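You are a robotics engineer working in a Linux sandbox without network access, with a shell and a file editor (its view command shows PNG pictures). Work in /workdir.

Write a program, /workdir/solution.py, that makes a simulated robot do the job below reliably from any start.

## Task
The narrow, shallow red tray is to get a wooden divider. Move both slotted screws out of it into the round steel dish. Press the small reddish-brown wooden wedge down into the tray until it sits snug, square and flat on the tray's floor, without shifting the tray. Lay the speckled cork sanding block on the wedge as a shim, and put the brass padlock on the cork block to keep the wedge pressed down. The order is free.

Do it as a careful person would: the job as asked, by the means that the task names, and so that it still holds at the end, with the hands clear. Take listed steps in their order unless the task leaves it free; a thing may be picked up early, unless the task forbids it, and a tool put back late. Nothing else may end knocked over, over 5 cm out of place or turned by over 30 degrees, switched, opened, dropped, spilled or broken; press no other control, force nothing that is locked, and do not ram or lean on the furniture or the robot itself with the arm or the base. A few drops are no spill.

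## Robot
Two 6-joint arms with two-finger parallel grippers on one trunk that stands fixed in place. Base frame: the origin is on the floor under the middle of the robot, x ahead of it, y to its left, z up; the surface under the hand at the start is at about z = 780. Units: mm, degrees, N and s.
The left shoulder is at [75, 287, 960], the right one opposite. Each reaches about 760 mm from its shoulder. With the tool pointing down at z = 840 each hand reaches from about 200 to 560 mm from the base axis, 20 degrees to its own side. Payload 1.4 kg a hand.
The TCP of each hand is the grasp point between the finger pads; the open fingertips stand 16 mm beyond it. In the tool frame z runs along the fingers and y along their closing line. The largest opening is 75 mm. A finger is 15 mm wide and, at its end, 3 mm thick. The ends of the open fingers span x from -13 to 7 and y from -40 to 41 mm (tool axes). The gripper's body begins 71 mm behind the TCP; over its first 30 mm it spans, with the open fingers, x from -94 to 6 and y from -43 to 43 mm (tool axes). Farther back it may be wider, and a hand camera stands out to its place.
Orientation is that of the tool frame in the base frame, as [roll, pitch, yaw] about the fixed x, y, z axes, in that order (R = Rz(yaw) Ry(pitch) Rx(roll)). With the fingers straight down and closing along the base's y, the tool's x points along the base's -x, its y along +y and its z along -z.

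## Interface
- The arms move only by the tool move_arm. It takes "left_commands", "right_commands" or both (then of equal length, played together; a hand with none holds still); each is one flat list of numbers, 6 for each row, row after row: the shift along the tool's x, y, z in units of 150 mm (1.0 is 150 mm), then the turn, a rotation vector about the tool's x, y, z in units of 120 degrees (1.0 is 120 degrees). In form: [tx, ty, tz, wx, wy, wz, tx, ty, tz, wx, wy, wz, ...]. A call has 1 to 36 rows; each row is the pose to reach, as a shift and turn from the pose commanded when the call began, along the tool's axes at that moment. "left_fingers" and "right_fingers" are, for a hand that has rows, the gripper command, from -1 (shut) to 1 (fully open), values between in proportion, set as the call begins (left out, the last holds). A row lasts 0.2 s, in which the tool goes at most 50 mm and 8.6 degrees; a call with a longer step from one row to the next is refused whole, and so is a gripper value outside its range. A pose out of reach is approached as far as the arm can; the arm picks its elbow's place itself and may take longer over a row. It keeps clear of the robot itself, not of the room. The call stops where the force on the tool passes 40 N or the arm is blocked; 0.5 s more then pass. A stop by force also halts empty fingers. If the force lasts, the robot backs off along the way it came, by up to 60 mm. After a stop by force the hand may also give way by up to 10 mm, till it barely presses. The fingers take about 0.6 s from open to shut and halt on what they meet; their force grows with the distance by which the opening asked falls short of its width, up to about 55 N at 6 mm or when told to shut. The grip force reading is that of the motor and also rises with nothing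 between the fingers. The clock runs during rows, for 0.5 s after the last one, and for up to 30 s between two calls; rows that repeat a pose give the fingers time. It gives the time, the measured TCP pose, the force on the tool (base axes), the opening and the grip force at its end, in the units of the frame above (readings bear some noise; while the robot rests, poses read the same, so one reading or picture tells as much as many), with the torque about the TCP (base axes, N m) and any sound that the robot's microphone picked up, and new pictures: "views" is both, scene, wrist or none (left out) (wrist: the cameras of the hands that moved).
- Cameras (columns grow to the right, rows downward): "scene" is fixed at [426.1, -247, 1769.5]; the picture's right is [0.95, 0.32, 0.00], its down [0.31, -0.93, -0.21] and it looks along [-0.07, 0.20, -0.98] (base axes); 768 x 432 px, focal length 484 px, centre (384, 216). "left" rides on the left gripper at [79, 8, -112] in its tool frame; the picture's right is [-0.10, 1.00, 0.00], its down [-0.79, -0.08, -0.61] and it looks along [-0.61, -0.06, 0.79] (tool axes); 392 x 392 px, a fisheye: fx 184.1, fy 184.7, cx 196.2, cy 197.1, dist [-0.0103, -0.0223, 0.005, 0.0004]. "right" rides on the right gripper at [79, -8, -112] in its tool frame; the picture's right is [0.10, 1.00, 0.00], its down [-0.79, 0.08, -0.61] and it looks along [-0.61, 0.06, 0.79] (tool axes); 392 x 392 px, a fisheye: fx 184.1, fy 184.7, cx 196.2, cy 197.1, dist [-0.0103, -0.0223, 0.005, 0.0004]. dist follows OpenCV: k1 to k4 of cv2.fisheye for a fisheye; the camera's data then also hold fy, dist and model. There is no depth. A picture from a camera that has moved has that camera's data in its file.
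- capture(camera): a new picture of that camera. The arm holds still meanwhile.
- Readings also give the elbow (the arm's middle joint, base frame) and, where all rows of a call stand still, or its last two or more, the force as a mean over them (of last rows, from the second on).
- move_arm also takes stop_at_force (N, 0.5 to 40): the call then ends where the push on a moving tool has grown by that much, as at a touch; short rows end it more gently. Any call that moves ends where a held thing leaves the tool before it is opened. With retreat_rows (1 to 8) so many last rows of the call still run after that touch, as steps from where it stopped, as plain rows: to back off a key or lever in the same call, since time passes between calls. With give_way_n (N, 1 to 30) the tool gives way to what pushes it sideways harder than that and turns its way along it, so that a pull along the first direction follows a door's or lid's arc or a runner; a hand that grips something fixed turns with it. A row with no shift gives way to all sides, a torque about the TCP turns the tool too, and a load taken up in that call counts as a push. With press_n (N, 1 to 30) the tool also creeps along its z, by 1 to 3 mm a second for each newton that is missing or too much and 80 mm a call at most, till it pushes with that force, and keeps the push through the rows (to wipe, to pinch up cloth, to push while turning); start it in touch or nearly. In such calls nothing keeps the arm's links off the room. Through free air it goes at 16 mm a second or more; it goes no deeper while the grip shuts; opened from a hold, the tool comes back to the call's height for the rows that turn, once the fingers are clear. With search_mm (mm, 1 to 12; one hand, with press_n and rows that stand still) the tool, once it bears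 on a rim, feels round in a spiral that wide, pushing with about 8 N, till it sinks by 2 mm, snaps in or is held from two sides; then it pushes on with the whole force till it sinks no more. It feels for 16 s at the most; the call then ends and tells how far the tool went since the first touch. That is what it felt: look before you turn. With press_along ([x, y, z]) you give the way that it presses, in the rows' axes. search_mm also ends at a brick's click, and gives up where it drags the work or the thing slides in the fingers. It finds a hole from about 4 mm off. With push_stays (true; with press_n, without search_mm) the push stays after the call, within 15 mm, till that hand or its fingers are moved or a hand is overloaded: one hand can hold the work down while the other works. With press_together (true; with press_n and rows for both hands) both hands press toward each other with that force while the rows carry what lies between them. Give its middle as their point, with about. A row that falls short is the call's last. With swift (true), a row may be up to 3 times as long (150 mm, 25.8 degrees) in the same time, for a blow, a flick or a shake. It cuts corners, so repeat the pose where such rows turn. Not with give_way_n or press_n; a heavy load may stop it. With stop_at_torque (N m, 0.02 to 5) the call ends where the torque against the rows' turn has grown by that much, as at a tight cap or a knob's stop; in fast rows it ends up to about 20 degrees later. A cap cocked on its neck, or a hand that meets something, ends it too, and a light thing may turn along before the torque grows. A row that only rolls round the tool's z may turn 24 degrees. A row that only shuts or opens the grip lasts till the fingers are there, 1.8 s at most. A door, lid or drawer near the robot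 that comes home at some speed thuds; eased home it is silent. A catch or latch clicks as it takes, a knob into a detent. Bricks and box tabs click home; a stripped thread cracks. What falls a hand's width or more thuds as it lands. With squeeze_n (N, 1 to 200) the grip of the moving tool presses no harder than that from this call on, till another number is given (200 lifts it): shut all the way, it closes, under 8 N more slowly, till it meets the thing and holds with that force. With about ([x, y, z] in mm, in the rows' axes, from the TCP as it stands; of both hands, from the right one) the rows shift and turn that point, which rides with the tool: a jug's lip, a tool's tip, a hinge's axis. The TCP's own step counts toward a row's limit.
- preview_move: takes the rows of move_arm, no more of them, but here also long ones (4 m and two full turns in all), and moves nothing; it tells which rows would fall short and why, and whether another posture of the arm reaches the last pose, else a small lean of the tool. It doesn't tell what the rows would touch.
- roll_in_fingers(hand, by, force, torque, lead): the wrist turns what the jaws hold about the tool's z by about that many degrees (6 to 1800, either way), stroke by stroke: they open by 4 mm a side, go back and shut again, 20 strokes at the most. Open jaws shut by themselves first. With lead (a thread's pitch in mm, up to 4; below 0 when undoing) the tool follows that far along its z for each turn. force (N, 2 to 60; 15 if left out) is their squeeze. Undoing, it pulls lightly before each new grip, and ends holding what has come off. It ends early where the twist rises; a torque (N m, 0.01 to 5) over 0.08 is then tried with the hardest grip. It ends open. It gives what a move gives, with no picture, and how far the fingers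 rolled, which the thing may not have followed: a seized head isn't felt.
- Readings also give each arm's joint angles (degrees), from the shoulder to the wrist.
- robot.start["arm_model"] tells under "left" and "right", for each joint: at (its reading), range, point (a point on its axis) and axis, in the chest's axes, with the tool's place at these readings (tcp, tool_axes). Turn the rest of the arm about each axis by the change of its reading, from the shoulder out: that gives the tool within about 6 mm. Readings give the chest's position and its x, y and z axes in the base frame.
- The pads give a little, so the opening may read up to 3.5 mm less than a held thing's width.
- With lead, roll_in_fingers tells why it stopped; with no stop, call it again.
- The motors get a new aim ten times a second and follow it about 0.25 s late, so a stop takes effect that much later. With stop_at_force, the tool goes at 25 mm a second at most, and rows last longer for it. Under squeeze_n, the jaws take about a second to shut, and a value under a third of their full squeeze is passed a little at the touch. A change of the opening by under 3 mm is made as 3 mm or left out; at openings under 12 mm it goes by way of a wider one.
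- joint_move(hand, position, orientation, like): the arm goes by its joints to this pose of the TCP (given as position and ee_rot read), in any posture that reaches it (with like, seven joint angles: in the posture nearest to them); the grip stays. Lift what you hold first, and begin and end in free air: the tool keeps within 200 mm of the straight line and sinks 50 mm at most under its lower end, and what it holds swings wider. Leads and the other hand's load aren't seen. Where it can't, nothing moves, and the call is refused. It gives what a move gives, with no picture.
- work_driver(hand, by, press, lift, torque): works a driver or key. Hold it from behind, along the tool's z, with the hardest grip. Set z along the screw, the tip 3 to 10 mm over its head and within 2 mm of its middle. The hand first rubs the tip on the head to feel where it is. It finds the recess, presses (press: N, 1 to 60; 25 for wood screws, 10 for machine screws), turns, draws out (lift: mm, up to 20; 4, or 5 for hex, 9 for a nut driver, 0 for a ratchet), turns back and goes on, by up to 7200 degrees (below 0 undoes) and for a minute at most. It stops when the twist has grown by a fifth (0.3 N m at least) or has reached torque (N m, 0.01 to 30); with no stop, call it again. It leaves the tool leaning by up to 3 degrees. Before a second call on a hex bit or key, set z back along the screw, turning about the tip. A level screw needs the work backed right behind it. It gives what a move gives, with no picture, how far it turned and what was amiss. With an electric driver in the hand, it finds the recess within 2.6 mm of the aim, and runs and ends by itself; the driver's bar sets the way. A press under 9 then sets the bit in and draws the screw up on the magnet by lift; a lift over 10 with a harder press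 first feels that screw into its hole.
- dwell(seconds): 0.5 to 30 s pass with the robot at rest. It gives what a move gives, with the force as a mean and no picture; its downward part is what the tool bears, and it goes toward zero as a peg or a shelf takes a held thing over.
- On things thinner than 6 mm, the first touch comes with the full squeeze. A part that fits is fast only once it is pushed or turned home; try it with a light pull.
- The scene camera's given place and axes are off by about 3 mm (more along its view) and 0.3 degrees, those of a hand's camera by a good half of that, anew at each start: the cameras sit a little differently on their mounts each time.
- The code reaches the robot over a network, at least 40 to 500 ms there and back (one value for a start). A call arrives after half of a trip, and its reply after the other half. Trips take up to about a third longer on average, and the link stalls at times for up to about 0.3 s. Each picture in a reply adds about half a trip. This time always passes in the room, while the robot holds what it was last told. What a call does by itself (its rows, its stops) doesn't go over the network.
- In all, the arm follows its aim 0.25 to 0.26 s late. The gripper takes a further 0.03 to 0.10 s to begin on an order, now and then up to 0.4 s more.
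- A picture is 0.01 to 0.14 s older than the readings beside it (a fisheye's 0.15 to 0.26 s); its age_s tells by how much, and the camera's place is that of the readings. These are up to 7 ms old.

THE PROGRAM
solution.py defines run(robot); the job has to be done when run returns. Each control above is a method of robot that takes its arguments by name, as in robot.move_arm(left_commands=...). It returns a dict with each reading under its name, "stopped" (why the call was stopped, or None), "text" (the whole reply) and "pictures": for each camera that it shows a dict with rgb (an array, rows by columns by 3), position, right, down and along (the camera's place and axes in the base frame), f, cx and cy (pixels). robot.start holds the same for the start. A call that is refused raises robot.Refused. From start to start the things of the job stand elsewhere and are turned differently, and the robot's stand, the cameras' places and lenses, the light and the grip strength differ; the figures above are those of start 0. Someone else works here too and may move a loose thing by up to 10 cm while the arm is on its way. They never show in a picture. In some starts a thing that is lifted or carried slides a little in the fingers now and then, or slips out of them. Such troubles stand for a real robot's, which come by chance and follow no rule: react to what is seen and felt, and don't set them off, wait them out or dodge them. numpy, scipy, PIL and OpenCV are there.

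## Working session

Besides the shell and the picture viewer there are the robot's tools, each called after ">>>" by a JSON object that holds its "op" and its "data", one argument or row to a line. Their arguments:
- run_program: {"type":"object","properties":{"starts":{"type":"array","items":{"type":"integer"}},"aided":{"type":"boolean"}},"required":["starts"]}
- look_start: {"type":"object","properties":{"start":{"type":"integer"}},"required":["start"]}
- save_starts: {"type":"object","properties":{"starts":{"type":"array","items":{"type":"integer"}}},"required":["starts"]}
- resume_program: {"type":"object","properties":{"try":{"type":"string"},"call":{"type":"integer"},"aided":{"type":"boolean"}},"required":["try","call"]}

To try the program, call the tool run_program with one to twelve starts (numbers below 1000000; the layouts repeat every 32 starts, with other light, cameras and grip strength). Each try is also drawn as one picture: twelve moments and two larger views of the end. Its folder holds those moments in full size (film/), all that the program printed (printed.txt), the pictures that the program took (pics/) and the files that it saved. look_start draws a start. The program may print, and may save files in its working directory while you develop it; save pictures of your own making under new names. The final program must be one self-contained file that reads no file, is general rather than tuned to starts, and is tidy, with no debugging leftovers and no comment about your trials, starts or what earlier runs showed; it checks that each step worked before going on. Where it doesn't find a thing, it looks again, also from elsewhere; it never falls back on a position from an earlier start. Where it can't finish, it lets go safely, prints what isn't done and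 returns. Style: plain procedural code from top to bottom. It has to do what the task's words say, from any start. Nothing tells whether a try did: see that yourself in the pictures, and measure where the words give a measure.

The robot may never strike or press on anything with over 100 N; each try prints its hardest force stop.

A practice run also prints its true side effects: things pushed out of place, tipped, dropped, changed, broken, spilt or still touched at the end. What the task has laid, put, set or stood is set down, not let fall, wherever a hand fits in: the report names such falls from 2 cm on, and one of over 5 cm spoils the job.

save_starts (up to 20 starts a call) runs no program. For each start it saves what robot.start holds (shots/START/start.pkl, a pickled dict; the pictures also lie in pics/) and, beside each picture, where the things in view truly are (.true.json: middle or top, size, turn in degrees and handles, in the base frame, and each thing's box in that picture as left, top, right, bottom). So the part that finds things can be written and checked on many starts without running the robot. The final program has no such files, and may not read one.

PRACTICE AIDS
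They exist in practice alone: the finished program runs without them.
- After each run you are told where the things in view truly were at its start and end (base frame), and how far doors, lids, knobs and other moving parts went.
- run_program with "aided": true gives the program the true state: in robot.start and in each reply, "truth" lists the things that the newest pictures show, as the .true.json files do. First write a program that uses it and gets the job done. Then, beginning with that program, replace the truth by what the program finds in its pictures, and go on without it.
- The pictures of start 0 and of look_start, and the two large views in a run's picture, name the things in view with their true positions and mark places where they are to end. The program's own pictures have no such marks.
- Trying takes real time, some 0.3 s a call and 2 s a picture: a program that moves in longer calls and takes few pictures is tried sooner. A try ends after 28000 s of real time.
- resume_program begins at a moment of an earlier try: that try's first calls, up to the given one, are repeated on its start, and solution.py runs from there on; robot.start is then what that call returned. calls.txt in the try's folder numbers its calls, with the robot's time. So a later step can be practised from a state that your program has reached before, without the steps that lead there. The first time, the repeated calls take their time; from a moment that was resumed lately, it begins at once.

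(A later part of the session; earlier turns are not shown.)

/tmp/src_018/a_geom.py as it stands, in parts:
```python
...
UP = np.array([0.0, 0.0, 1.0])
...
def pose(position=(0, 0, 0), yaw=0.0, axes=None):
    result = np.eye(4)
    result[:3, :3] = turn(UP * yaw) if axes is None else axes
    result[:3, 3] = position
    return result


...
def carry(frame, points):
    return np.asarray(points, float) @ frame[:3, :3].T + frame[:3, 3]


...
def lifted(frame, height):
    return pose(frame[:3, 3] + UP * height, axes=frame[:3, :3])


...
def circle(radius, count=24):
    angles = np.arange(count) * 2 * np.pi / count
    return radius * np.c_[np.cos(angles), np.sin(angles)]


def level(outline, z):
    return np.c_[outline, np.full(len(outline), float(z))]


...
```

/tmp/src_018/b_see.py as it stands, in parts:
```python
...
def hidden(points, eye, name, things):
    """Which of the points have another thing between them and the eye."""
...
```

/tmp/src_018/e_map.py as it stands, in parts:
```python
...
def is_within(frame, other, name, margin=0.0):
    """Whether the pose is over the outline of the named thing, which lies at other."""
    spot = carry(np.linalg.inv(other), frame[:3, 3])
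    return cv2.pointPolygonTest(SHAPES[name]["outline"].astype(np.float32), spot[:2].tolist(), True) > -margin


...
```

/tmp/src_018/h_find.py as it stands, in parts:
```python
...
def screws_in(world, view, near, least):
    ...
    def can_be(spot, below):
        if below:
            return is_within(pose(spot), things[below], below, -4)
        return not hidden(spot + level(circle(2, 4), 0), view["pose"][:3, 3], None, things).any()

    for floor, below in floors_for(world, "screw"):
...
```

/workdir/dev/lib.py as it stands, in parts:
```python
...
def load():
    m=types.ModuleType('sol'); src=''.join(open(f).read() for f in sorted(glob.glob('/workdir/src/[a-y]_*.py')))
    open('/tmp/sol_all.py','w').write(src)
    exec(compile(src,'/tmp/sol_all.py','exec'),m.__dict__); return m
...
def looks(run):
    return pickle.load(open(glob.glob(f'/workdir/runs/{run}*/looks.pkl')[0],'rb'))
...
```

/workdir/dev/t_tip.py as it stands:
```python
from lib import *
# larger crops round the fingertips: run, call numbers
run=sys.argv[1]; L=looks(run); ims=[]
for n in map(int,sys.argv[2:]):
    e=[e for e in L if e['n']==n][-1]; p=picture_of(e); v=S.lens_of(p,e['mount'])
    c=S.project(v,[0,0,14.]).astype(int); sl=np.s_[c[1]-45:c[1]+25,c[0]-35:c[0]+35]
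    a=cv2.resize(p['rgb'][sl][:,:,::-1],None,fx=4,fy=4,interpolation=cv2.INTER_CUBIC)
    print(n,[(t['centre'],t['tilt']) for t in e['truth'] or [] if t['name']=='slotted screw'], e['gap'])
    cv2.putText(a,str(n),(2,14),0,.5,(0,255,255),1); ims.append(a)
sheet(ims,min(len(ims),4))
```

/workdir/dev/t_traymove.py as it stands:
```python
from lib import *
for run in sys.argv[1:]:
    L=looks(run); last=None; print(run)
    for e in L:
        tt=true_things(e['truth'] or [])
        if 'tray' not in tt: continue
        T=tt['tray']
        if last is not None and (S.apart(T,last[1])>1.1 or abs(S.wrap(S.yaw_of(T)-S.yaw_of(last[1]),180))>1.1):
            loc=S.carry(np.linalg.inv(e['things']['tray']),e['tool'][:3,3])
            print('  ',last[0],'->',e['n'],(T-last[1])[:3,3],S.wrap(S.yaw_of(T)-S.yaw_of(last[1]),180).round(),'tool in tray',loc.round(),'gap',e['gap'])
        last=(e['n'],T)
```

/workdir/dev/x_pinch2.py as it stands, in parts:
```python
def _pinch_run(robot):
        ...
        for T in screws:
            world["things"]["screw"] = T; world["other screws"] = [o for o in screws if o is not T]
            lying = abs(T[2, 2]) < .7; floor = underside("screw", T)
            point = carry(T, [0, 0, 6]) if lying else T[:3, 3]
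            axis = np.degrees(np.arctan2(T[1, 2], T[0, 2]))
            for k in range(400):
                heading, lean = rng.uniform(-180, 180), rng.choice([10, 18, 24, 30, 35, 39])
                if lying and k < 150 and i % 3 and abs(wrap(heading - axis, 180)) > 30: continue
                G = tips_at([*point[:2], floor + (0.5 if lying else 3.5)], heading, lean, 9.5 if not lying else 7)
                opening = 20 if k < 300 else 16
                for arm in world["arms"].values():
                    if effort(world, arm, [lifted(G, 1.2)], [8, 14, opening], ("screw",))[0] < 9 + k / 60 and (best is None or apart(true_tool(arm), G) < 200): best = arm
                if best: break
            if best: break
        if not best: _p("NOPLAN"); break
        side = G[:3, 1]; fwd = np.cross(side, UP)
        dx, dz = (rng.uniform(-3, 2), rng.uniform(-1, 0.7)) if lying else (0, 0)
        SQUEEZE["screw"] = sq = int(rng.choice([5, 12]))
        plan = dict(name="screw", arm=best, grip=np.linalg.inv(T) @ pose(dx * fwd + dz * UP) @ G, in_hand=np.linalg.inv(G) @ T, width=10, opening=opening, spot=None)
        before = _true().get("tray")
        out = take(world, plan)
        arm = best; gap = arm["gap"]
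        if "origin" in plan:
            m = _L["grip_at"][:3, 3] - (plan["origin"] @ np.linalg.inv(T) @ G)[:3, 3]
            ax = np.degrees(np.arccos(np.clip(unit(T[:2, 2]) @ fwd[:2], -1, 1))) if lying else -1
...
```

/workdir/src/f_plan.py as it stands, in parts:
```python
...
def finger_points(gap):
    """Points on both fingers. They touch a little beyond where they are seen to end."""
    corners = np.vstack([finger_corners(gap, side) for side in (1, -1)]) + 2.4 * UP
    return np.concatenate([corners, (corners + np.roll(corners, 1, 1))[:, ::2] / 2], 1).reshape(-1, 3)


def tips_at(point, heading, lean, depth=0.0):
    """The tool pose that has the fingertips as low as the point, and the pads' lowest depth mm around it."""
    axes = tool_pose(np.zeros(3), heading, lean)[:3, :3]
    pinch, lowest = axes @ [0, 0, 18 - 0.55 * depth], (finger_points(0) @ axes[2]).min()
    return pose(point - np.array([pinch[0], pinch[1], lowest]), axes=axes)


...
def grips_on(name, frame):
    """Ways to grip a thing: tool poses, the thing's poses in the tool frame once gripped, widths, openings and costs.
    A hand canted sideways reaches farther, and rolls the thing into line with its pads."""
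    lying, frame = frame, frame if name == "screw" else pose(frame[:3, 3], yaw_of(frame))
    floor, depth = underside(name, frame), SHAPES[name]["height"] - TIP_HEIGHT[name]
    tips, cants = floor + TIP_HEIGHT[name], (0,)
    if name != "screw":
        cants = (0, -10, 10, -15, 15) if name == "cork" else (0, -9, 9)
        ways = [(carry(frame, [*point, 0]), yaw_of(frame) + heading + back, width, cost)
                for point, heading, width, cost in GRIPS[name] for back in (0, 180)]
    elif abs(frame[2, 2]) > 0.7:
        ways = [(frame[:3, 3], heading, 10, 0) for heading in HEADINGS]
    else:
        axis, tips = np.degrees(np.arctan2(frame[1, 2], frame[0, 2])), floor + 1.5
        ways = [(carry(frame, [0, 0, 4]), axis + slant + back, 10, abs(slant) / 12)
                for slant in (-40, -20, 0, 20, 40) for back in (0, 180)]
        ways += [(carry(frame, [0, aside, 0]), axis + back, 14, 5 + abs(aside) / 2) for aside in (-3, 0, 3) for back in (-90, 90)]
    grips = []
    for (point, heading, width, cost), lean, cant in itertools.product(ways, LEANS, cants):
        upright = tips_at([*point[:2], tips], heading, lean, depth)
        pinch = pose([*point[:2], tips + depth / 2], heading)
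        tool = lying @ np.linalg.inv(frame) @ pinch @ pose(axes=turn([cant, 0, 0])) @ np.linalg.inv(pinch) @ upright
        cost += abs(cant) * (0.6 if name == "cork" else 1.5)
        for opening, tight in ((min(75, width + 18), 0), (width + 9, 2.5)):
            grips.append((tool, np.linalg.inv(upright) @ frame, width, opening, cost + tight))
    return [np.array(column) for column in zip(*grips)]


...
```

>>> {"op": "run_program", "data": {
  "starts": [46,3,8,21],
  "aided": true
}}

```text
start 46: the program ran to its end; ended at 107 s after 34 calls; force stops 0; side effects: none; picture: runs/021_start46/film.png
truly, at the start (base frame, mm): slotted screw middle [521.0, -143.0, 791.0], turned 45.0 degrees; steel dish middle [535.0, 37.0, 790.0], turned 95.0 degrees; slotted screw middle [553.0, -112.0, 791.0], turned 45.0 degrees; wood offcut middle [352.0, -197.0, 789.0], turned -4.0 degrees; screw tray top [535.0, -129.0, 784.0], turned 45.0 degrees; sanding block middle [383.0, -312.0, 795.0], turned -59.0 degrees; padlock middle [325.0, 34.0, 787.0], turned 28.0 degrees; stay nut middle [518.0, 25.0, 788.0], turned 120.0 degrees; stay nut middle [533.0, 58.0, 788.0], turned 95.0 degrees; red screw tray middle [535.0, -129.0, 786.0], turned 45.0 degrees; stay nut middle [554.0, 28.0, 788.0], turned 145.0 degrees; middle bench drawer middle [440.0, 10.0, 650.0], slid to 0.0 (shut 0.0, open 328.0); hardwood block middle [640.0, -435.0, 805.0], turned -177.0 degrees
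truly, at the end (base frame, mm): slotted screw middle [508.0, -146.0, 787.0], turned 131.0 degrees; steel dish middle [535.0, 37.0, 790.0], turned 95.0 degrees; slotted screw middle [540.0, -110.0, 787.0], turned -74.0 degrees; wood offcut middle [352.0, -197.0, 789.0], turned -4.0 degrees; screw tray top [535.0, -129.0, 784.0], turned 45.0 degrees; sanding block middle [383.0, -312.0, 795.0], turned -59.0 degrees; padlock middle [325.0, 34.0, 787.0], turned 28.0 degrees; red screw tray middle [535.0, -129.0, 786.0], turned 45.0 degrees; stay nut middle [518.0, 25.0, 788.0], turned 120.0 degrees; stay nut middle [554.0, 28.0, 788.0], turned 145.0 degrees; stay nut middle [533.0, 58.0, 788.0], turned 95.0 degrees; middle bench drawer middle [440.0, 10.0, 650.0], slid to 0.0 (shut 0.0, open 328.0); hardwood block middle [640.0, -435.0, 805.0], turned -177.0 degrees; key plate middle [760.0, -395.0, 782.0], turned -168.0 degrees; left bench drawer middle [441.0, 503.0, 650.0], slid to 0.0 (shut 0.0, open 328.0); near latch rod of the blue locker door middle [662.0, 212.0, 793.0], slid to 0.0 (shut 0.0, open 16.0)
truly, parts that move: middle bench drawer slides from 0 (shut) to 328 (open) mm: 0 at the start, 0 to 0 on the way, 0 at the end; left bench drawer slides from 0 (shut) to 328 (open) mm: 0 at the start, 0 to 0 on the way, 0 at the end; right bench drawer slides from 0 (shut) to 328 (open) mm: 0 at the start, 0 to 0 on the way, 0 at the end; near latch rod of the blue locker door slides from 0 (shut) to 16 (open) mm: 0 at the start, 0 to 0 on the way, 0 at the end
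calls 34 t 106.4

start 3: the program ran to its end; ended at 125 s after 43 calls; force stops 0; side effects: none; picture: runs/021_start3/film.png
truly, at the start (base frame, mm): slotted screw middle [507.0, -127.0, 791.0], turned 17.0 degrees; steel dish middle [479.0, 55.0, 790.0], turned -174.0 degrees; slotted screw middle [550.0, -114.0, 791.0], turned 17.0 degrees; wood offcut middle [314.0, -205.0, 789.0], turned 88.0 degrees; screw tray top [526.0, -121.0, 784.0], turned 17.0 degrees; sanding block middle [418.0, -268.0, 795.0], turned 35.0 degrees; padlock middle [363.0, -24.0, 787.0], turned -142.0 degrees; stay nut middle [458.0, 53.0, 788.0], turned -174.0 degrees; stay nut middle [492.0, 38.0, 788.0], turned -149.0 degrees; stay nut middle [487.0, 74.0, 788.0], turned -124.0 degrees; red screw tray middle [526.0, -121.0, 786.0], turned 17.0 degrees; middle bench drawer middle [440.0, 10.0, 650.0], slid to 0.0 (shut 0.0, open 328.0); hardwood block middle [640.0, -435.0, 805.0], turned -177.0 degrees; right bench drawer middle [440.0, -484.0, 650.0], slid to 0.0 (shut 0.0, open 328.0)
truly, at the end (base frame, mm): slotted screw middle [495.0, -124.0, 787.0], turned -65.0 degrees; steel dish middle [479.0, 55.0, 790.0], turned -174.0 degrees; slotted screw middle [543.0, -124.0, 788.0], turned 165.0 degrees; wood offcut middle [314.0, -205.0, 789.0], turned 88.0 degrees; screw tray top [528.0, -119.0, 784.0], turned 17.0 degrees; sanding block middle [418.0, -268.0, 795.0], turned 35.0 degrees; padlock middle [363.0, -24.0, 787.0], turned -142.0 degrees; red screw tray middle [528.0, -119.0, 786.0], turned 17.0 degrees; stay nut middle [492.0, 38.0, 788.0], turned -149.0 degrees; stay nut middle [458.0, 53.0, 788.0], turned -174.0 degrees;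 stay nut middle [487.0, 74.0, 788.0], turned -124.0 degrees; middle bench drawer middle [440.0, 10.0, 650.0], slid to 0.0 (shut 0.0, open 328.0); hardwood block middle [640.0, -435.0, 805.0], turned -177.0 degrees; near latch rod of the blue locker door middle [662.0, 212.0, 793.0], slid to 0.0 (shut 0.0, open 16.0); key plate middle [760.0, -395.0, 782.0], turned -168.0 degrees; left bench drawer middle [441.0, 503.0, 650.0], slid to 0.0 (shut 0.0, open 328.0)
truly, parts that move: middle bench drawer slides from 0 (shut) to 328 (open) mm: 0 at the start, 0 to 0 on the way, 0 at the end; right bench drawer slides from 0 (shut) to 328 (open) mm: 0 at the start, 0 to 0 on the way, 0 at the end; left bench drawer slides from 0 (shut) to 328 (open) mm: 0 at the start, 0 to 0 on the way, 0 at the end; near latch rod of the blue locker door slides from 0 (shut) to 16 (open) mm: 0 at the start, 0 to 0 on the way, 0 at the end
calls 43 t 125.2

start 8: the program ran to its end; ended at 77 s after 23 calls; force stops 0; side effects: none; picture: runs/021_start8/film.png
truly, at the start (base frame, mm): slotted screw middle [530.0, -170.0, 791.0], turned -136.0 degrees; steel dish middle [501.0, 62.0, 790.0], turned 5.0 degrees; slotted screw middle [498.0, -202.0, 791.0], turned -136.0 degrees; wood offcut middle [396.0, -67.0, 789.0], turned -102.0 degrees; screw tray top [516.0, -184.0, 784.0], turned -136.0 degrees; sanding block middle [490.0, -325.0, 795.0], turned -20.0 degrees; padlock middle [391.0, 93.0, 787.0], turned 139.0 degrees; red screw tray middle [516.0, -184.0, 786.0], turned -136.0 degrees; stay nut middle [492.0, 43.0, 788.0], turned 55.0 degrees; stay nut middle [489.0, 79.0, 788.0], turned 30.0 degrees; stay nut middle [522.0, 64.0, 788.0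], turned 5.0 degrees; middle bench drawer middle [440.0, 10.0, 650.0], slid to 0.0 (shut 0.0, open 328.0); hardwood block middle [640.0, -435.0, 805.0], turned -177.0 degrees; right bench drawer middle [440.0, -484.0, 650.0], slid to 0.0 (shut 0.0, open 328.0)
truly, at the end (base frame, mm): slotted screw middle [534.0, -163.0, 788.0], turned -7.0 degrees; steel dish middle [501.0, 62.0, 790.0], turned 5.0 degrees; slotted screw middle [494.0, -209.0, 787.0], turned 172.0 degrees; wood offcut middle [396.0, -67.0, 789.0], turned -102.0 degrees; screw tray top [516.0, -184.0, 784.0], turned -136.0 degrees; sanding block middle [490.0, -325.0, 795.0], turned -20.0 degrees; padlock middle [391.0, 93.0, 787.0], turned 139.0 degrees; red screw tray middle [516.0, -184.0, 786.0], turned -136.0 degrees; stay nut middle [492.0, 43.0, 788.0], turned 55.0 degrees; stay nut middle [522.0, 64.0, 788.0], turned 5.0 degrees; stay nut middle [489.0, 79.0, 788.0], turned 30.0 degrees; hardwood block middle [640.0, -435.0, 805.0], turned -177.0 degrees; middle bench drawer middle [440.0, 10.0, 650.0], slid to 0.0 (shut 0.0, open 328.0); key plate middle [760.0, -395.0, 782.0], turned -168.0 degrees; right bench drawer middle [440.0, -484.0, 650.0], slid to 0.0 (shut 0.0, open 328.0); punch middle [660.0, -535.0, 791.0], turned -3.0 degrees
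truly, parts that move: middle bench drawer slides from 0 (shut) to 328 (open) mm: 0 at the start, 0 to 0 on the way, 0 at the end; right bench drawer slides from 0 (shut) to 328 (open) mm: 0 at the start, 0 to 0 on the way, 0 at the end; left bench drawer slides from 0 (shut) to 328 (open) mm: 0 at the start, 0 to 0 on the way, 0 at the end
calls 23 t 76.4

start 21: the program ran to its end; ended at 333 s after 113 calls; force stops 0; side effects: none; picture: runs/021_start21/film.png
truly, at the start (base frame, mm): slotted screw middle [595.0, -34.0, 791.0], turned 157.0 degrees; steel dish middle [541.0, 126.0, 790.0], turned 173.0 degrees; slotted screw middle [554.0, -16.0, 791.0], turned 157.0 degrees; wood offcut middle [418.0, -83.0, 789.0], turned -178.0 degrees; screw tray top [577.0, -26.0, 784.0], turned 157.0 degrees; sanding block middle [435.0, -175.0, 795.0], turned -159.0 degrees; padlock middle [424.0, 0.0, 787.0], turned 36.0 degrees; stay nut middle [520.0, 128.0, 788.0], turned 173.0 degrees; stay nut middle [549.0, 106.0, 788.0], turned -162.0 degrees; stay nut middle [554.0, 143.0, 788.0], turned -137.0 degrees; red screw tray middle [577.0, -26.0, 786.0], turned 157.0 degrees; middle bench drawer middle [490.0, 110.0, 650.0], slid to 0.0 (shut 0.0, open 328.0)
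truly, at the end (base frame, mm): slotted screw middle [594.0, -41.0, 787.0], turned 31.0 degrees; steel dish middle [541.0, 126.0, 790.0], turned 173.0 degrees; slotted screw middle [575.0, -10.0, 787.0], turned 82.0 degrees; wood offcut middle [418.0, -83.0, 789.0], turned -178.0 degrees; screw tray top [589.0, -15.0, 784.0], turned 159.0 degrees; sanding block middle [435.0, -175.0, 795.0], turned -159.0 degrees; padlock middle [424.0, 0.0, 787.0], turned 36.0 degrees; red screw tray middle [589.0, -15.0, 786.0], turned 159.0 degrees; stay nut middle [549.0, 106.0, 788.0], turned -162.0 degrees; stay nut middle [520.0, 128.0, 788.0], turned 173.0 degrees; stay nut middle [554.0, 143.0, 788.0], turned -137.0 degrees; middle bench drawer middle [490.0, 110.0, 650.0], slid to 0.0 (shut 0.0, open 328.0); near latch rod of the blue locker door middle [712.0, 312.0, 793.0], slid to 0.0 (shut 0.0, open 16.0); hardwood block middle [690.0, -335.0, 805.0], turned -177.0 degrees; right bench drawer middle [490.0, -384.0, 650.0], slid to 0.0 (shut 0.0, open 328.0)
truly, parts that move: middle bench drawer slides from 0 (shut) to 328 (open) mm: 0 at the start, 0 to 0 on the way, 0 at the end; left bench drawer slides from 0 (shut) to 328 (open) mm: 0 at the start, 0 to 0 on the way, 0 at the end; right bench drawer slides from 0 (shut) to 328 (open) mm: 0 at the start, 0 to 0 on the way, 0 at the end; near latch rod of the blue locker door slides from 0 (shut) to 16 (open) mm: 0 at the start, 0 to 0 on the way, 0 at the end
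calls 113 t 332.7
```

```bash
/workdir/dev/pin 021
```

```text
021_start21/log.txt:113 332.7 NOPLAN
021_start3/log.txt: 43 125.2 NOPLAN
021_start46/log.txt: 34 106.4 NOPLAN
021_start8/log.txt: 23  76.4 NOPLAN
16 l39 x1.0 y-0.5 z0.5 sq12 0.0 19.9 dropped t5 21@72
25 l35 x2.7 y-0.4 z-0.5 sq12 8.4 8.4 held t4 21@61
29 l39 x-0.7 y-0.7 z0.1 sq12 0.0 19.9 dropped t5 21@43
130 l30 x1.9 y-1.1 z0.0 sq5 7.6 7.6 held t3 21@99
153 l30 x-1.5 y-0.7 z0.6 sq5 9.1 9.1 held t3 21@80
163 l30 x0.5 y0.1 z-1.1 sq12 8.7 8.9 held t2 21@110

      1 1.0 dropped sq12 t2
      4 1.0 held sq12 t0
      6 1.0 held sq5 t0
      1 1.0 held sq5 t3
      1 1.0 held sq5 t4
```

```bash
cd /workdir/dev; grep " screws" ../runs/021_start8/log.txt | tail -1 | cut -c1-330; python t_traymove.py 021_start21 021_start3; W=130 ./lg 021_start21 "miss|GRIP|PINCH|look" 54 62 | cut -c1-120;  W=130 ./lg 021_start3 "miss|GRIP|PINCH" 22 43
```

```text
 23  76.4  screws ['0.92 [ 490.5 -207.3  783.4] yaw 60.0 tilt 77.0', '0.94 [ 532.8 -159.   783.4] yaw 75.0 tilt 77.0', '0.91 [ 488.5 -207.4  787.4] yaw 60.0 tilt 77.0', '0.94 [ 529.8 -160.6  787.4] yaw 75.0 tilt 77.0'] [[534.0, -163.0, 788.0], [494.0, -209.0, 787.0]]
021_start21
   29 -> 31 [ 4. -2.  0.] 0.0 tool in tray [-26. -10.  33.] gap 9.1
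   38 -> 39 [1. 1. 0.] 0.0 tool in tray [-22.   9.  16.] gap 19.8
   40 -> 43 [-1.  4.  0.] 1.0 tool in tray [-23.  12.  65.] gap 19.9
   58 -> 59 [1. 1. 0.] 0.0 tool in tray [-10. -11.  16.] gap 21.1
   59 -> 61 [ 3. -2.  0.] 0.0 tool in tray [ -5. -11.  31.] gap 8.4
   69 -> 72 [-3.  5.  0.] -1.0 tool in tray [ 1. 14. 64.] gap 19.9
   78 -> 80 [1. 3. 0.] -1.0 tool in tray [25. 16. 36.] gap 9.1
   89 -> 90 [1. 1. 0.] 0.0 tool in tray [13.  7. 16.] gap 21.1
   90 -> 93 [ 1. -1.  0.] 0.0 tool in tray [16.  9. 58.] gap 19.9
   97 -> 99 [1. 4. 0.] 2.0 tool in tray [48. 32. 39.] gap 7.6
   108 -> 110 [ 1. -2.  0.] 0.0 tool in tray [28. -3. 32.] gap 8.9
021_start3
   17 -> 19 [2. 2. 0.] 0.0 tool in tray [22.  0. 34.] gap 8.2
55 look 45 r [595.5 -16.9 856.2] gap 75.0 F [5.2 2.4 1.3] tra[-0.7 -3.6 0. -0.2] dis[-2.1 -7. 0. 0.4]
55 miss take screw 60 [1.6 2.2 -6.1 0.2 0.3 -0.2] elbow 17
55 miss take screw 18 [1.6 2.2 35.4 0.2 0.3 -0.2] elbow 17
56 look 46 r [593.9 -20.8 828.1] gap 21.1 F [-1.3 -0.1 -0.2] tra[-0.6 -3.5 0.1 -0.2] dis[-2.1 -7.5 0. -0.1]
56 miss take screw 18 [-1.1 -1.7 7.3 -0.1 -0.8 -0.3] elbow 29
57 look 47 r [595.9 -18.1 820.3] gap 21.1 F [-7.5 -3.1 0.1] tra[-0.7 -3.8 -0.1 -0.1] dis[-2.3 -7.7 -0. 0.]
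57 miss take screw 18 [1.7 1.3 -0.5 0. -0.1 -0.] elbow 26
57 miss take screw 0 [1.7 1.3 18. 0. -0.1 -0.] elbow 26
58 look 48 r [595.3 -19.6 807.8] gap 21.1 F [-2.8 -0.7 1.] tra[-0.7 -3.7 -0. -0.1] dis[-2.3 -7.8 -0. 0.1]
58 miss take screw 0 [1.1 -0.2 5.5 0. -0.1 0.] elbow 29
59 look 49 r [594.6 -20.1 802.] gap 21.1 F [-4.3 -2.6 1.6] tra[-1.5 -4.5 0. -0.2] dis[-2.4 -7.8 -0. -0.]
59 miss take screw 0 [0.4 -0.6 -0.3 0.2 -0.1 -0.3] elbow 30
60 GRIP gap 8.4
61 look 50 r [594.3 -19.3 817.2] gap 8.4 F [2.2 1. -3.1] tra[-0.9 -3.5 0.1 -0.3] dis[-2.4 -7.9 0. 0.2]
61 PINCH 0.2 35 2.7 -0.4 -0.5 12 25 8.4 8.4 held 4
62 look 51 r [582.9 -33.4 816.1] gap 8.4 F [0. -0.5 2.1] tra[-0.7 -3.6 -0. -0.3] dis[-5.6 -8.2 -0. 0.]
23 miss take screw 60 [-1.8 -0.9 -0.4 -0.3 0. 0.2] elbow 27
23 miss take screw 18 [-1.8 -0.9 41.1 -0.3 0. 0.2] elbow 27
24 miss take screw 18 [-2.3 -1.2 -8.1 -0.2 0.6 -0.1] elbow 36
25 miss take screw 18 [0.6 0.8 4.3 0.2 -0.3 0.1] elbow 34
25 miss take screw 0 [0.6 0.8 22.8 0.2 -0.3 0.1] elbow 34
26 miss take screw 0 [-0.2 0. 0.6 0.1 -0.4 -0.2] elbow 38
27 GRIP gap 8.7
28 PINCH 1.0 30 -0.2 -1.3 -1.8 5 -1 8.7 8.7 held 0
32 miss take screw 60 [-5.5 -0.6 -2.2 -0.3 0. 0.4] elbow 17
32 miss take screw 18 [-5.6 -0.6 39.3 -0.3 0. 0.4] elbow 17
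33 miss take screw 18 [0.9 -0.1 -4.5 -0.3 0.6 0.1] elbow 24
34 miss take screw 18 [-1.6 -1.2 -1.1 -0.3 0.3 0.] elbow 26
34 miss take screw 0 [-1.6 -1.2 17.4 -0.3 0.3 0.] elbow 26
35 miss take screw 0 [-1.4 -1.1 -2.5 -0.2 0.5 -0.] elbow 29
36 miss take screw 0 [1.8 0.2 2.3 0.1 -0.4 0.] elbow 29
37 miss sunk [0.8 -0.1 4.3 0.1 -0.4 -0.] elbow 30
38 miss sunk [-0.9 -0.9 0. -0.1 0. -0.] elbow 30
39 GRIP gap 8.7
40 PINCH 1.0 10 -2.2 0.4 -1.9 5 -1 8.7 8.7 held 0
```

```bash
cd /workdir/dev; python t_tip.py 021_start21 40 43 69 72 59 61 78 80 97 99 108 110 >/dev/null
```

```text
(no output)
```

View /tmp/m.png

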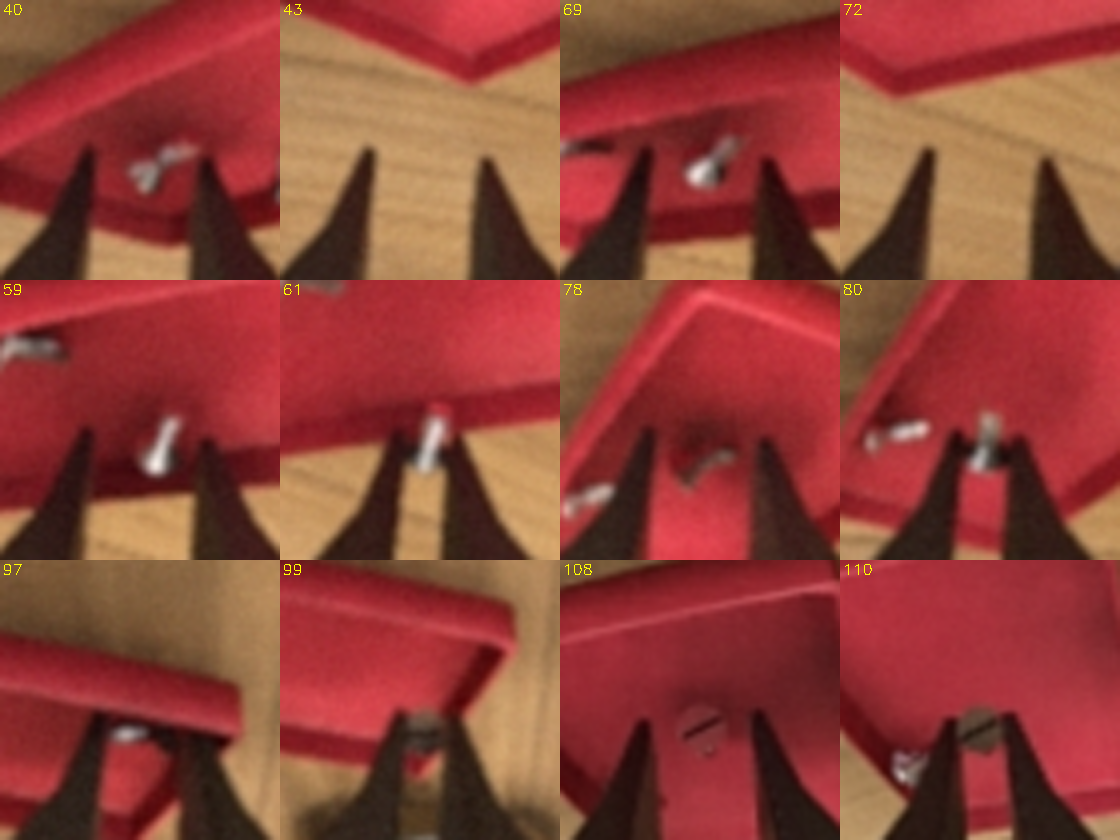

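```bash
cd /workdir/dev; cat > t_touch.py <<'EOF'
from lib import *
import re
R=[]
for d in sum([sorted(glob.glob(f'/workdir/runs/{r}_start*')) for r in sys.argv[1:]],[]):
    try: L=pickle.load(open(d+'/looks.pkl','rb'))
    except Exception: continue
    out=[]
    for line in open(d+'/log.txt'):
        m=re.match(r'\s*(\d+)\s+\S+\s+PRESS (5|11) \[(.*?)\] lean (\d+) \[(.*?)\]',line)
        if m:
            n=int(m[1]); p=np.array(m[3].split(),float); l=float(m[4]); e=[e for e in L if e['n']<n][-1]
            out.append((l,p[2]-e['things']['tray'][2,3]-16,float(m[5].split()[2]),int(m[2])))
    if len(out)>=2:
        (l,z1,f1,c1),(_,z2,f2,c2)=out[:2]; R.append((l,z1,f1,z2,f2))
R=np.array(sorted(R)); z0=R[:,1]+R[:,2]*np.median((R[:,1]-R[:,3])/(R[:,4]-R[:,2]))
print(np.c_[R[:,0],z0].T.round(1)); l=np.radians(R[:,0]); A=np.c_[np.cos(l),np.sin(l)]
c,res,*_=np.linalg.lstsq(A,z0,rcond=None); s=np.sqrt(res/(len(l)-2)); print(c,s,s*np.sqrt(np.diag(np.linalg.inv(A.T@A))))
EOF
python t_touch.py 012 013 014 016 017 018; grep -n "wood offcut" -A12 ../shots/0/pics/*scene.true.json | head -30
```

```text
[[ 9.   9.   9.   9.   9.  16.  17.  17.  17.  17.  17.  17.  17.  17.  17.  17.  17.  17.  17.  22.  23.  23.  23.  23.  23.  23.  24.  29.  29.  29.  34.  37.  38.  38.  38.  42.  42.  42.  42.
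  42. ]
 [16.4 17.1 17.4 17.7 19.1 19.  17.4 17.5 17.8 17.9 18.3 18.2 18.4 19.  18.6 18.4 19.  19.7 19.5 18.2 17.9 18.1 18.6 19.  19.1 19.9 18.8 17.  17.4 17.7 19.2 17.6 16.6 16.8 17.4 16.5 16.4 16.6 17.6
  17.6]]
[17.3   6.15] [0.77] [0.29 0.62]
1:{"time_s": 0.0, "things": [{"name": "steel dish", "centre": [474.0, 86.0, 790.0], "size": [110.0, 110.0, 20.0], "yaw": 159.0, "tilt": 0, "foot_top_z": [780.0, 800.0], "box": [429, 148, 482, 198]}, {"name": "wood offcut", "centre": [329.0, -1.0, 789.0], "size": [58.0, 45.0, 18.0], "yaw": 147.0, "tilt": 0, "foot_top_z": [780.0, 798.0], "box": [362, 179, 394, 203]}, {"name": "screw tray", "top": [526.0, -88.0, 784.0], "size": [124.0, 64.0], "yaw": 5.0}, {"name": "sanding block", "centre": [486.0, -318.0, 795.0], "size": [110.0, 62.0, 30.0], "yaw": -129.0, "tilt": 0, "foot_top_z": [780.0, 810.0], "box": [367, 335, 432, 395]}, {"name": "padlock", "centre": [320.0, -90.0, 787.0], "size": [40.0, 62.0, 15.0], "yaw": -148.0, "tilt": 0, "foot_top_z": [780.0, 795.0], "box": [346, 212, 368, 243]}, {"name": "stay nut", "centre": [454.0, 93.0, 788.0], "size": [20.0, 17.0, 8.0], "yaw": 159.0, "tilt": 0, "foot_top_z": [784.0, 792.0], "box": [443, 163, 451, 173]}, {"name": "stay nut", "centre": [477.0, 65.0, 788.0], "size": [20.0, 17.0, 8.0], "yaw": -176.0, "tilt": 0, "foot_top_z": [784.0, 792.0], "box": [449, 179, 458, 188]}, {"name": "stay nut", "centre": [490.0, 99.0, 788.0], "size": [20.0, 17.0, 8.0], "yaw": -151.0, "tilt": 0, "foot_top_z": [784.0, 792.0], "box": [459, 166, 469, 175]}, {"name": "red screw tray", "centre": [526.0, -88.0, 786.0], "size": [130.0, 70.0, 12.0], "yaw": 5.0, "tilt": 0, "foot_top_z": [780.0, 792.0], "box": [419, 236, 489, 284]}, {"name": "middle bench drawer", "centre": [440.0, 60.0, 650.0], "handles": [[268.0, 60.0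, 666.0]], "moves": "slides", "axis": [-1.0, 0.0, 0.0], "now": 0.0, "shut_open": [0.0, 328.0], "box": [353, 152, 369, 193]}, {"name": "hardwood block", "centre": [640.0, -385.0, 805.0], "size": [130.0, 110.0, 50.0], "yaw": -177.0, "tilt": 0, "foot_top_z": [780.0, 830.0], "box": [428, 388, 509, 432]}, {"name": "right bench drawer", "centre": [440.0, -434.0, 650.0], "handles": [[268.0, -433.0, 666.0]], "moves": "slides", "axis": [-1.0, 0.0, 0.0], "now": 0.0, "shut_open": [0.0, 328.0], "box": [276, 353, 295, 403]}]}
```

```bash
cd /workdir; python - <<'EOF'
p='src/f_plan.py'; s=open(p).read()
s=s.replace('for side in (1, -1)]) + 2.4 * UP','for side in (1, -1)]) + [1.2, 0, 1.3]')
s=s.replace('pinch, lowest = axes @ [0, 0, 18 - 0.55 * depth],','pinch, lowest = axes @ [max(0, 6 - 0.8 * depth), 0, 17 - 0.55 * depth],')
s=s.replace('''        axis, tips = np.degrees(np.arctan2(frame[1, 2], frame[0, 2])), floor + 1.5
        ways = [(carry(frame, [0, 0, 4]),''','''        axis, tips, depth = np.degrees(np.arctan2(frame[1, 2], frame[0, 2])), floor + 1.2, 4
        ways = [(carry(frame, [0, 0, 6]),''')
open(p,'w').write(s)
p='src/h_find.py'; s=open(p).read()
s=s.replace('''        return not hidden(spot + level(circle(2, 4), 0), view["pose"][:3, 3], None, things).any()
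''','''        return not (any(is_within(pose(spot), things[other], other, 2) for other in things)
                    or hidden(spot + level(circle(2, 4), 0), view["pose"][:3, 3], None, things).any())
''')
open(p,'w').write(s)
p='dev/x_pinch2.py'; s=open(p).read()
s=s.replace("floor + (0.5 if lying else 3.5)], heading, lean, 9.5 if not lying else 7)","floor + (1.2 if lying else 3.5)], heading, lean, 9.5 if not lying else 4)")
s=s.replace("(rng.uniform(-3, 2), rng.uniform(-1, 0.7))","(rng.uniform(-1.5, 1.5), rng.uniform(-0.5, 0.7))")
s=s.replace("lifted(G, 1.2)","lifted(G, 0.5)")
open(p,'w').write(s)
EOF
dev/build.sh dev/x_trace.py dev/x_pinch2.py
```

```text
1772 solution.py
```

>>> {"op": "run_program", "data": {
  "starts": [46,8,21],
  "aided": true
}}

```text
start 46: the program ran to its end; ended at 590 s after 203 calls; force stops 0; side effects: none; picture: runs/022_start46/film.png
truly, at the start (base frame, mm): slotted screw middle [521.0, -143.0, 791.0], turned 45.0 degrees; steel dish middle [535.0, 37.0, 790.0], turned 95.0 degrees; slotted screw middle [553.0, -112.0, 791.0], turned 45.0 degrees; wood offcut middle [352.0, -197.0, 789.0], turned -4.0 degrees; screw tray top [535.0, -129.0, 784.0], turned 45.0 degrees; sanding block middle [383.0, -312.0, 795.0], turned -59.0 degrees; padlock middle [325.0, 34.0, 787.0], turned 28.0 degrees; stay nut middle [518.0, 25.0, 788.0], turned 120.0 degrees; stay nut middle [533.0, 58.0, 788.0], turned 95.0 degrees; red screw tray middle [535.0, -129.0, 786.0], turned 45.0 degrees; stay nut middle [554.0, 28.0, 788.0], turned 145.0 degrees; middle bench drawer middle [440.0, 10.0, 650.0], slid to 0.0 (shut 0.0, open 328.0); hardwood block middle [640.0, -435.0, 805.0], turned -177.0 degrees
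truly, at the end (base frame, mm): steel dish middle [535.0, 37.0, 790.0], turned 95.0 degrees; slotted screw middle [566.0, -76.0, 788.0], turned -25.0 degrees; wood offcut middle [352.0, -197.0, 789.0], turned -4.0 degrees; screw tray top [546.0, -128.0, 784.0], turned 47.0 degrees; sanding block middle [383.0, -312.0, 795.0], turned -59.0 degrees; padlock middle [325.0, 34.0, 787.0], turned 28.0 degrees; red screw tray middle [546.0, -128.0, 786.0], turned 47.0 degrees; stay nut middle [518.0, 25.0, 788.0], turned 120.0 degrees; stay nut middle [554.0, 28.0, 788.0], turned 145.0 degrees; stay nut middle [533.0, 58.0, 788.0], turned 95.0 degrees; middle bench drawer middle [440.0, 10.0, 650.0], slid to 0.0 (shut 0.0, open 328.0); hardwood block middle [640.0, -435.0, 805.0], turned -177.0 degrees; key plate middle [760.0, -395.0, 782.0], turned -168.0 degrees; near latch rod of the blue locker door middle [662.0, 212.0, 793.0], slid to 0.0 (shut 0.0, open 16.0); left bench drawer middle [441.0, 503.0, 650.0], slid to 0.0 (shut 0.0, open 328.0); key plate middle [815.0, -395.0, 782.0], turned -133.0 degrees
truly, parts that move: middle bench drawer slides from 0 (shut) to 328 (open) mm: 0 at the start, 0 to 0 on the way, 0 at the end; left bench drawer slides from 0 (shut) to 328 (open) mm: 0 at the start, 0 to 0 on the way, 0 at the end; right bench drawer slides from 0 (shut) to 328 (open) mm: 0 at the start, 0 to 0 on the way, 0 at the end; near latch rod of the blue locker door slides from 0 (shut) to 16 (open) mm: 0 at the start, 0 to 0 on the way, 0 at the end
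calls 203 t 590.1

start 8: the program ran to its end; ended at 171 s after 61 calls; force stops 0; side effects: none; picture: runs/022_start8/film.png
truly, at the start (base frame, mm): slotted screw middle [530.0, -170.0, 791.0], turned -136.0 degrees; steel dish middle [501.0, 62.0, 790.0], turned 5.0 degrees; slotted screw middle [498.0, -202.0, 791.0], turned -136.0 degrees; wood offcut middle [396.0, -67.0, 789.0], turned -102.0 degrees; screw tray top [516.0, -184.0, 784.0], turned -136.0 degrees; sanding block middle [490.0, -325.0, 795.0], turned -20.0 degrees; padlock middle [391.0, 93.0, 787.0], turned 139.0 degrees; red screw tray middle [516.0, -184.0, 786.0], turned -136.0 degrees; stay nut middle [492.0, 43.0, 788.0], turned 55.0 degrees; stay nut middle [489.0, 79.0, 788.0], turned 30.0 degrees; stay nut middle [522.0, 64.0, 788.0], turned 5.0 degrees; middle bench drawer middle [440.0, 10.0, 650.0], slid to 0.0 (shut 0.0, open 328.0); hardwood block middle [640.0, -435.0, 805.0], turned -177.0 degrees; right bench drawer middle [440.0, -484.0, 650.0], slid to 0.0 (shut 0.0, open 328.0)
truly, at the end (base frame, mm): slotted screw middle [564.0, -166.0, 787.0], turned -85.0 degrees; steel dish middle [501.0, 62.0, 790.0], turned 5.0 degrees; slotted screw middle [504.0, -250.0, 787.0], turned 155.0 degrees; wood offcut middle [396.0, -67.0, 789.0], turned -102.0 degrees; screw tray top [522.0, -196.0, 784.0], turned -133.0 degrees; sanding block middle [490.0, -325.0, 795.0], turned -20.0 degrees; padlock middle [391.0, 93.0, 787.0], turned 139.0 degrees; red screw tray middle [522.0, -196.0, 786.0], turned -133.0 degrees; stay nut middle [492.0, 43.0, 788.0], turned 55.0 degrees; stay nut middle [522.0, 64.0, 788.0], turned 5.0 degrees; hardwood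 block middle [640.0, -435.0, 805.0], turned -177.0 degrees; stay nut middle [489.0, 79.0, 788.0], turned 30.0 degrees; middle bench drawer middle [440.0, 10.0, 650.0], slid to 0.0 (shut 0.0, open 328.0); key plate middle [760.0, -395.0, 782.0], turned -168.0 degrees; right bench drawer middle [440.0, -484.0, 650.0], slid to 0.0 (shut 0.0, open 328.0); punch middle [660.0, -535.0, 791.0], turned -3.0 degrees
truly, parts that move: middle bench drawer slides from 0 (shut) to 328 (open) mm: 0 at the start, 0 to 0 on the way, 0 at the end; right bench drawer slides from 0 (shut) to 328 (open) mm: 0 at the start, 0 to 0 on the way, 0 at the end; left bench drawer slides from 0 (shut) to 328 (open) mm: 0 at the start, 0 to 0 on the way, 0 at the end
calls 61 t 171.2

start 21: the program ran to its end; ended at 798 s after 261 calls; force stops 0; side effects: none; picture: runs/022_start21/film.png
truly, at the start (base frame, mm): slotted screw middle [595.0, -34.0, 791.0], turned 157.0 degrees; steel dish middle [541.0, 126.0, 790.0], turned 173.0 degrees; slotted screw middle [554.0, -16.0, 791.0], turned 157.0 degrees; wood offcut middle [418.0, -83.0, 789.0], turned -178.0 degrees; screw tray top [577.0, -26.0, 784.0], turned 157.0 degrees; sanding block middle [435.0, -175.0, 795.0], turned -159.0 degrees; padlock middle [424.0, 0.0, 787.0], turned 36.0 degrees; stay nut middle [520.0, 128.0, 788.0], turned 173.0 degrees; stay nut middle [549.0, 106.0, 788.0], turned -162.0 degrees; stay nut middle [554.0, 143.0, 788.0], turned -137.0 degrees; red screw tray middle [577.0, -26.0, 786.0], turned 157.0 degrees; middle bench drawer middle [490.0, 110.0, 650.0], slid to 0.0 (shut 0.0, open 328.0)
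truly, at the end (base frame, mm): slotted screw middle [589.0, -32.0, 787.0], turned -98.0 degrees; steel dish middle [541.0, 126.0, 790.0], turned 173.0 degrees; slotted screw middle [594.0, 15.0, 787.0], turned -98.0 degrees; wood offcut middle [418.0, -83.0, 789.0], turned -178.0 degrees; screw tray top [596.0, -7.0, 784.0], turned 147.0 degrees; sanding block middle [435.0, -175.0, 795.0], turned -159.0 degrees; padlock middle [424.0, 0.0, 787.0], turned 36.0 degrees; red screw tray middle [596.0, -7.0, 786.0], turned 147.0 degrees; stay nut middle [549.0, 106.0, 788.0], turned -162.0 degrees; stay nut middle [520.0, 128.0, 788.0], turned 173.0 degrees; stay nut middle [554.0, 143.0, 788.0], turned -137.0 degrees; middle bench drawer middle [490.0, 110.0, 650.0], slid to 0.0 (shut 0.0, open 328.0); hardwood block middle [690.0, -335.0, 805.0], turned -177.0 degrees; key plate middle [810.0, -295.0, 782.0], turned -168.0 degrees; near latch rod of the blue locker door middle [712.0, 312.0, 793.0], slid to 0.0 (shut 0.0, open 16.0); right bench drawer middle [490.0, -384.0, 650.0], slid to 0.0 (shut 0.0, open 328.0)
truly, parts that move: middle bench drawer slides from 0 (shut) to 328 (open) mm: 0 at the start, 0 to 0 on the way, 0 at the end; left bench drawer slides from 0 (shut) to 328 (open) mm: 0 at the start, 0 to 0 on the way, 0 at the end; right bench drawer slides from 0 (shut) to 328 (open) mm: 0 at the start, 0 to 0 on the way, 0 at the end; near latch rod of the blue locker door slides from 0 (shut) to 16 (open) mm: 0 at the start, 0 to 0 on the way, 0 at the end
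calls 261 t 798.0
```

```bash
/workdir/dev/pin 022
```

```text
022_start21/log.txt:261 798.0 NOPLAN
022_start46/log.txt:203 590.1 NOPLAN
022_start8/log.txt: 61 171.2 NOPLAN
2 l39 x2.7 y1.2 z-0.1 sq5 8.7 8.7 held t3 21@181
4 l18 x-0.9 y0.1 z-2.3 sq5 3.6 3.6 held t0 46@45
4 l30 x2.4 y0.3 z-0.8 sq12 3.4 3.4 held t4 21@217
6 l35 x-0.6 y0.7 z-0.2 sq5 3.2 3.6 held t0 21@193
7 l39 x2.1 y-0.6 z-0.1 sq12 0.0 19.9 dropped t1 21@207
8 l24 x-2.1 y-0.9 z-3.0 sq5 8.9 8.9 held t0 46@148
8 l39 x0.1 y-0.2 z-1.2 sq12 8.6 8.6 held t1 21@170
9 l18 x1.4 y-2.2 z-1.4 sq5 4.0 4.0 held t1 46@164
11 l30 x-1.5 y-0.2 z-1.7 sq12 3.3 3.3 held t0 46@79
17 l10 x-1.2 y-0.2 z0.5 sq5 0.0 20.1 dropped t7 46@174
17 l39 x-1.4 y-1.5 z-0.5 sq12 0.2 20.1 dropped t1 21@23
17 l39 x2.5 y0.8 z-1.3 sq12 0.0 19.9 dropped t3 21@33
18 l18 x0.6 y1.3 z-2.2 sq12 8.6 8.6 held t0 46@121
20 l39 x1.3 y-0.3 z-1.8 sq5 8.2 8.2 held t0 46@27
21 l35 x-0.3 y0.6 z-0.8 sq12 0.0 19.9 dropped t3 21@235
24 l39 x0.6 y-0.1 z-3.1 sq5 8.6 8.6 held t0 46@70
38 l10 x-1.5 y1.1 z0.2 sq5 0.0 20.1 dropped t10 46@89
40 l24 x-1.8 y-1.1 z-3.6 sq5 3.6 3.6 held t1 46@36
59 l39 x-0.0 y-0.9 z-0.2 sq5 4.0 4.0 held t2 21@100
65 l24 x-3.0 y0.4 z-2.0 sq12 0.0 20.1 dropped t11 46@182
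83 l35 x-1.2 y0.6 z-1.0 sq5 0.0 19.9 dropped t11 21@250
106 l39 x-2.3 y0.2 z-1.1 sq5 0.0 20.1 dropped t1 46@113
147 l39 x1.6 y0.9 z-1.1 sq5 12.9 12.9 held t4 21@133
150 l30 x-1.9 y0.7 z-2.3 sq12 0.0 20.1 dropped t3 46@194
150 l35 x-1.3 y0.2 z-0.1 sq12 8.6 8.6 held t1 21@86
151 l24 x-0.5 y-0.8 z-1.3 sq12 0.0 19.8 dropped t12 8@52
152 l39 x1.4 y0.5 z-1.0 sq5 8.6 8.6 held t1 21@149
157 l30 x-1.0 y-0.0 z-0.2 sq12 8.0 8.4 held t1 21@258
157 l35 x-2.7 y1.2 z-2.6 sq5 0.0 20.1 dropped t0 46@55
163 l35 x2.0 y0.9 z-0.3 sq12 8.6 8.6 held t4 21@108
169 l24 x0.9 y-1.2 z0.6 sq5 3.8 3.8 held t5 21@56
179 l30 x-0.5 y0.6 z0.3 sq5 8.9 8.9 held t1 21@65
180 l39 x-1.1 y-0.7 z-0.5 sq12 0.0 20.1 dropped t1 46@20

      1 -1.0 dropped sq12 t0
      1 -1.0 dropped sq12 t3
      1 1.0 dropped sq12 t0
      3 1.0 dropped sq12 t2
      1 1.0 dropped sq12 t4
      3 1.0 dropped sq5 t0
      2 1.0 dropped sq5 t4
      4 1.0 held sq12 t0
      2 1.0 held sq5 t0
      1 1.0 held sq5 t1
```

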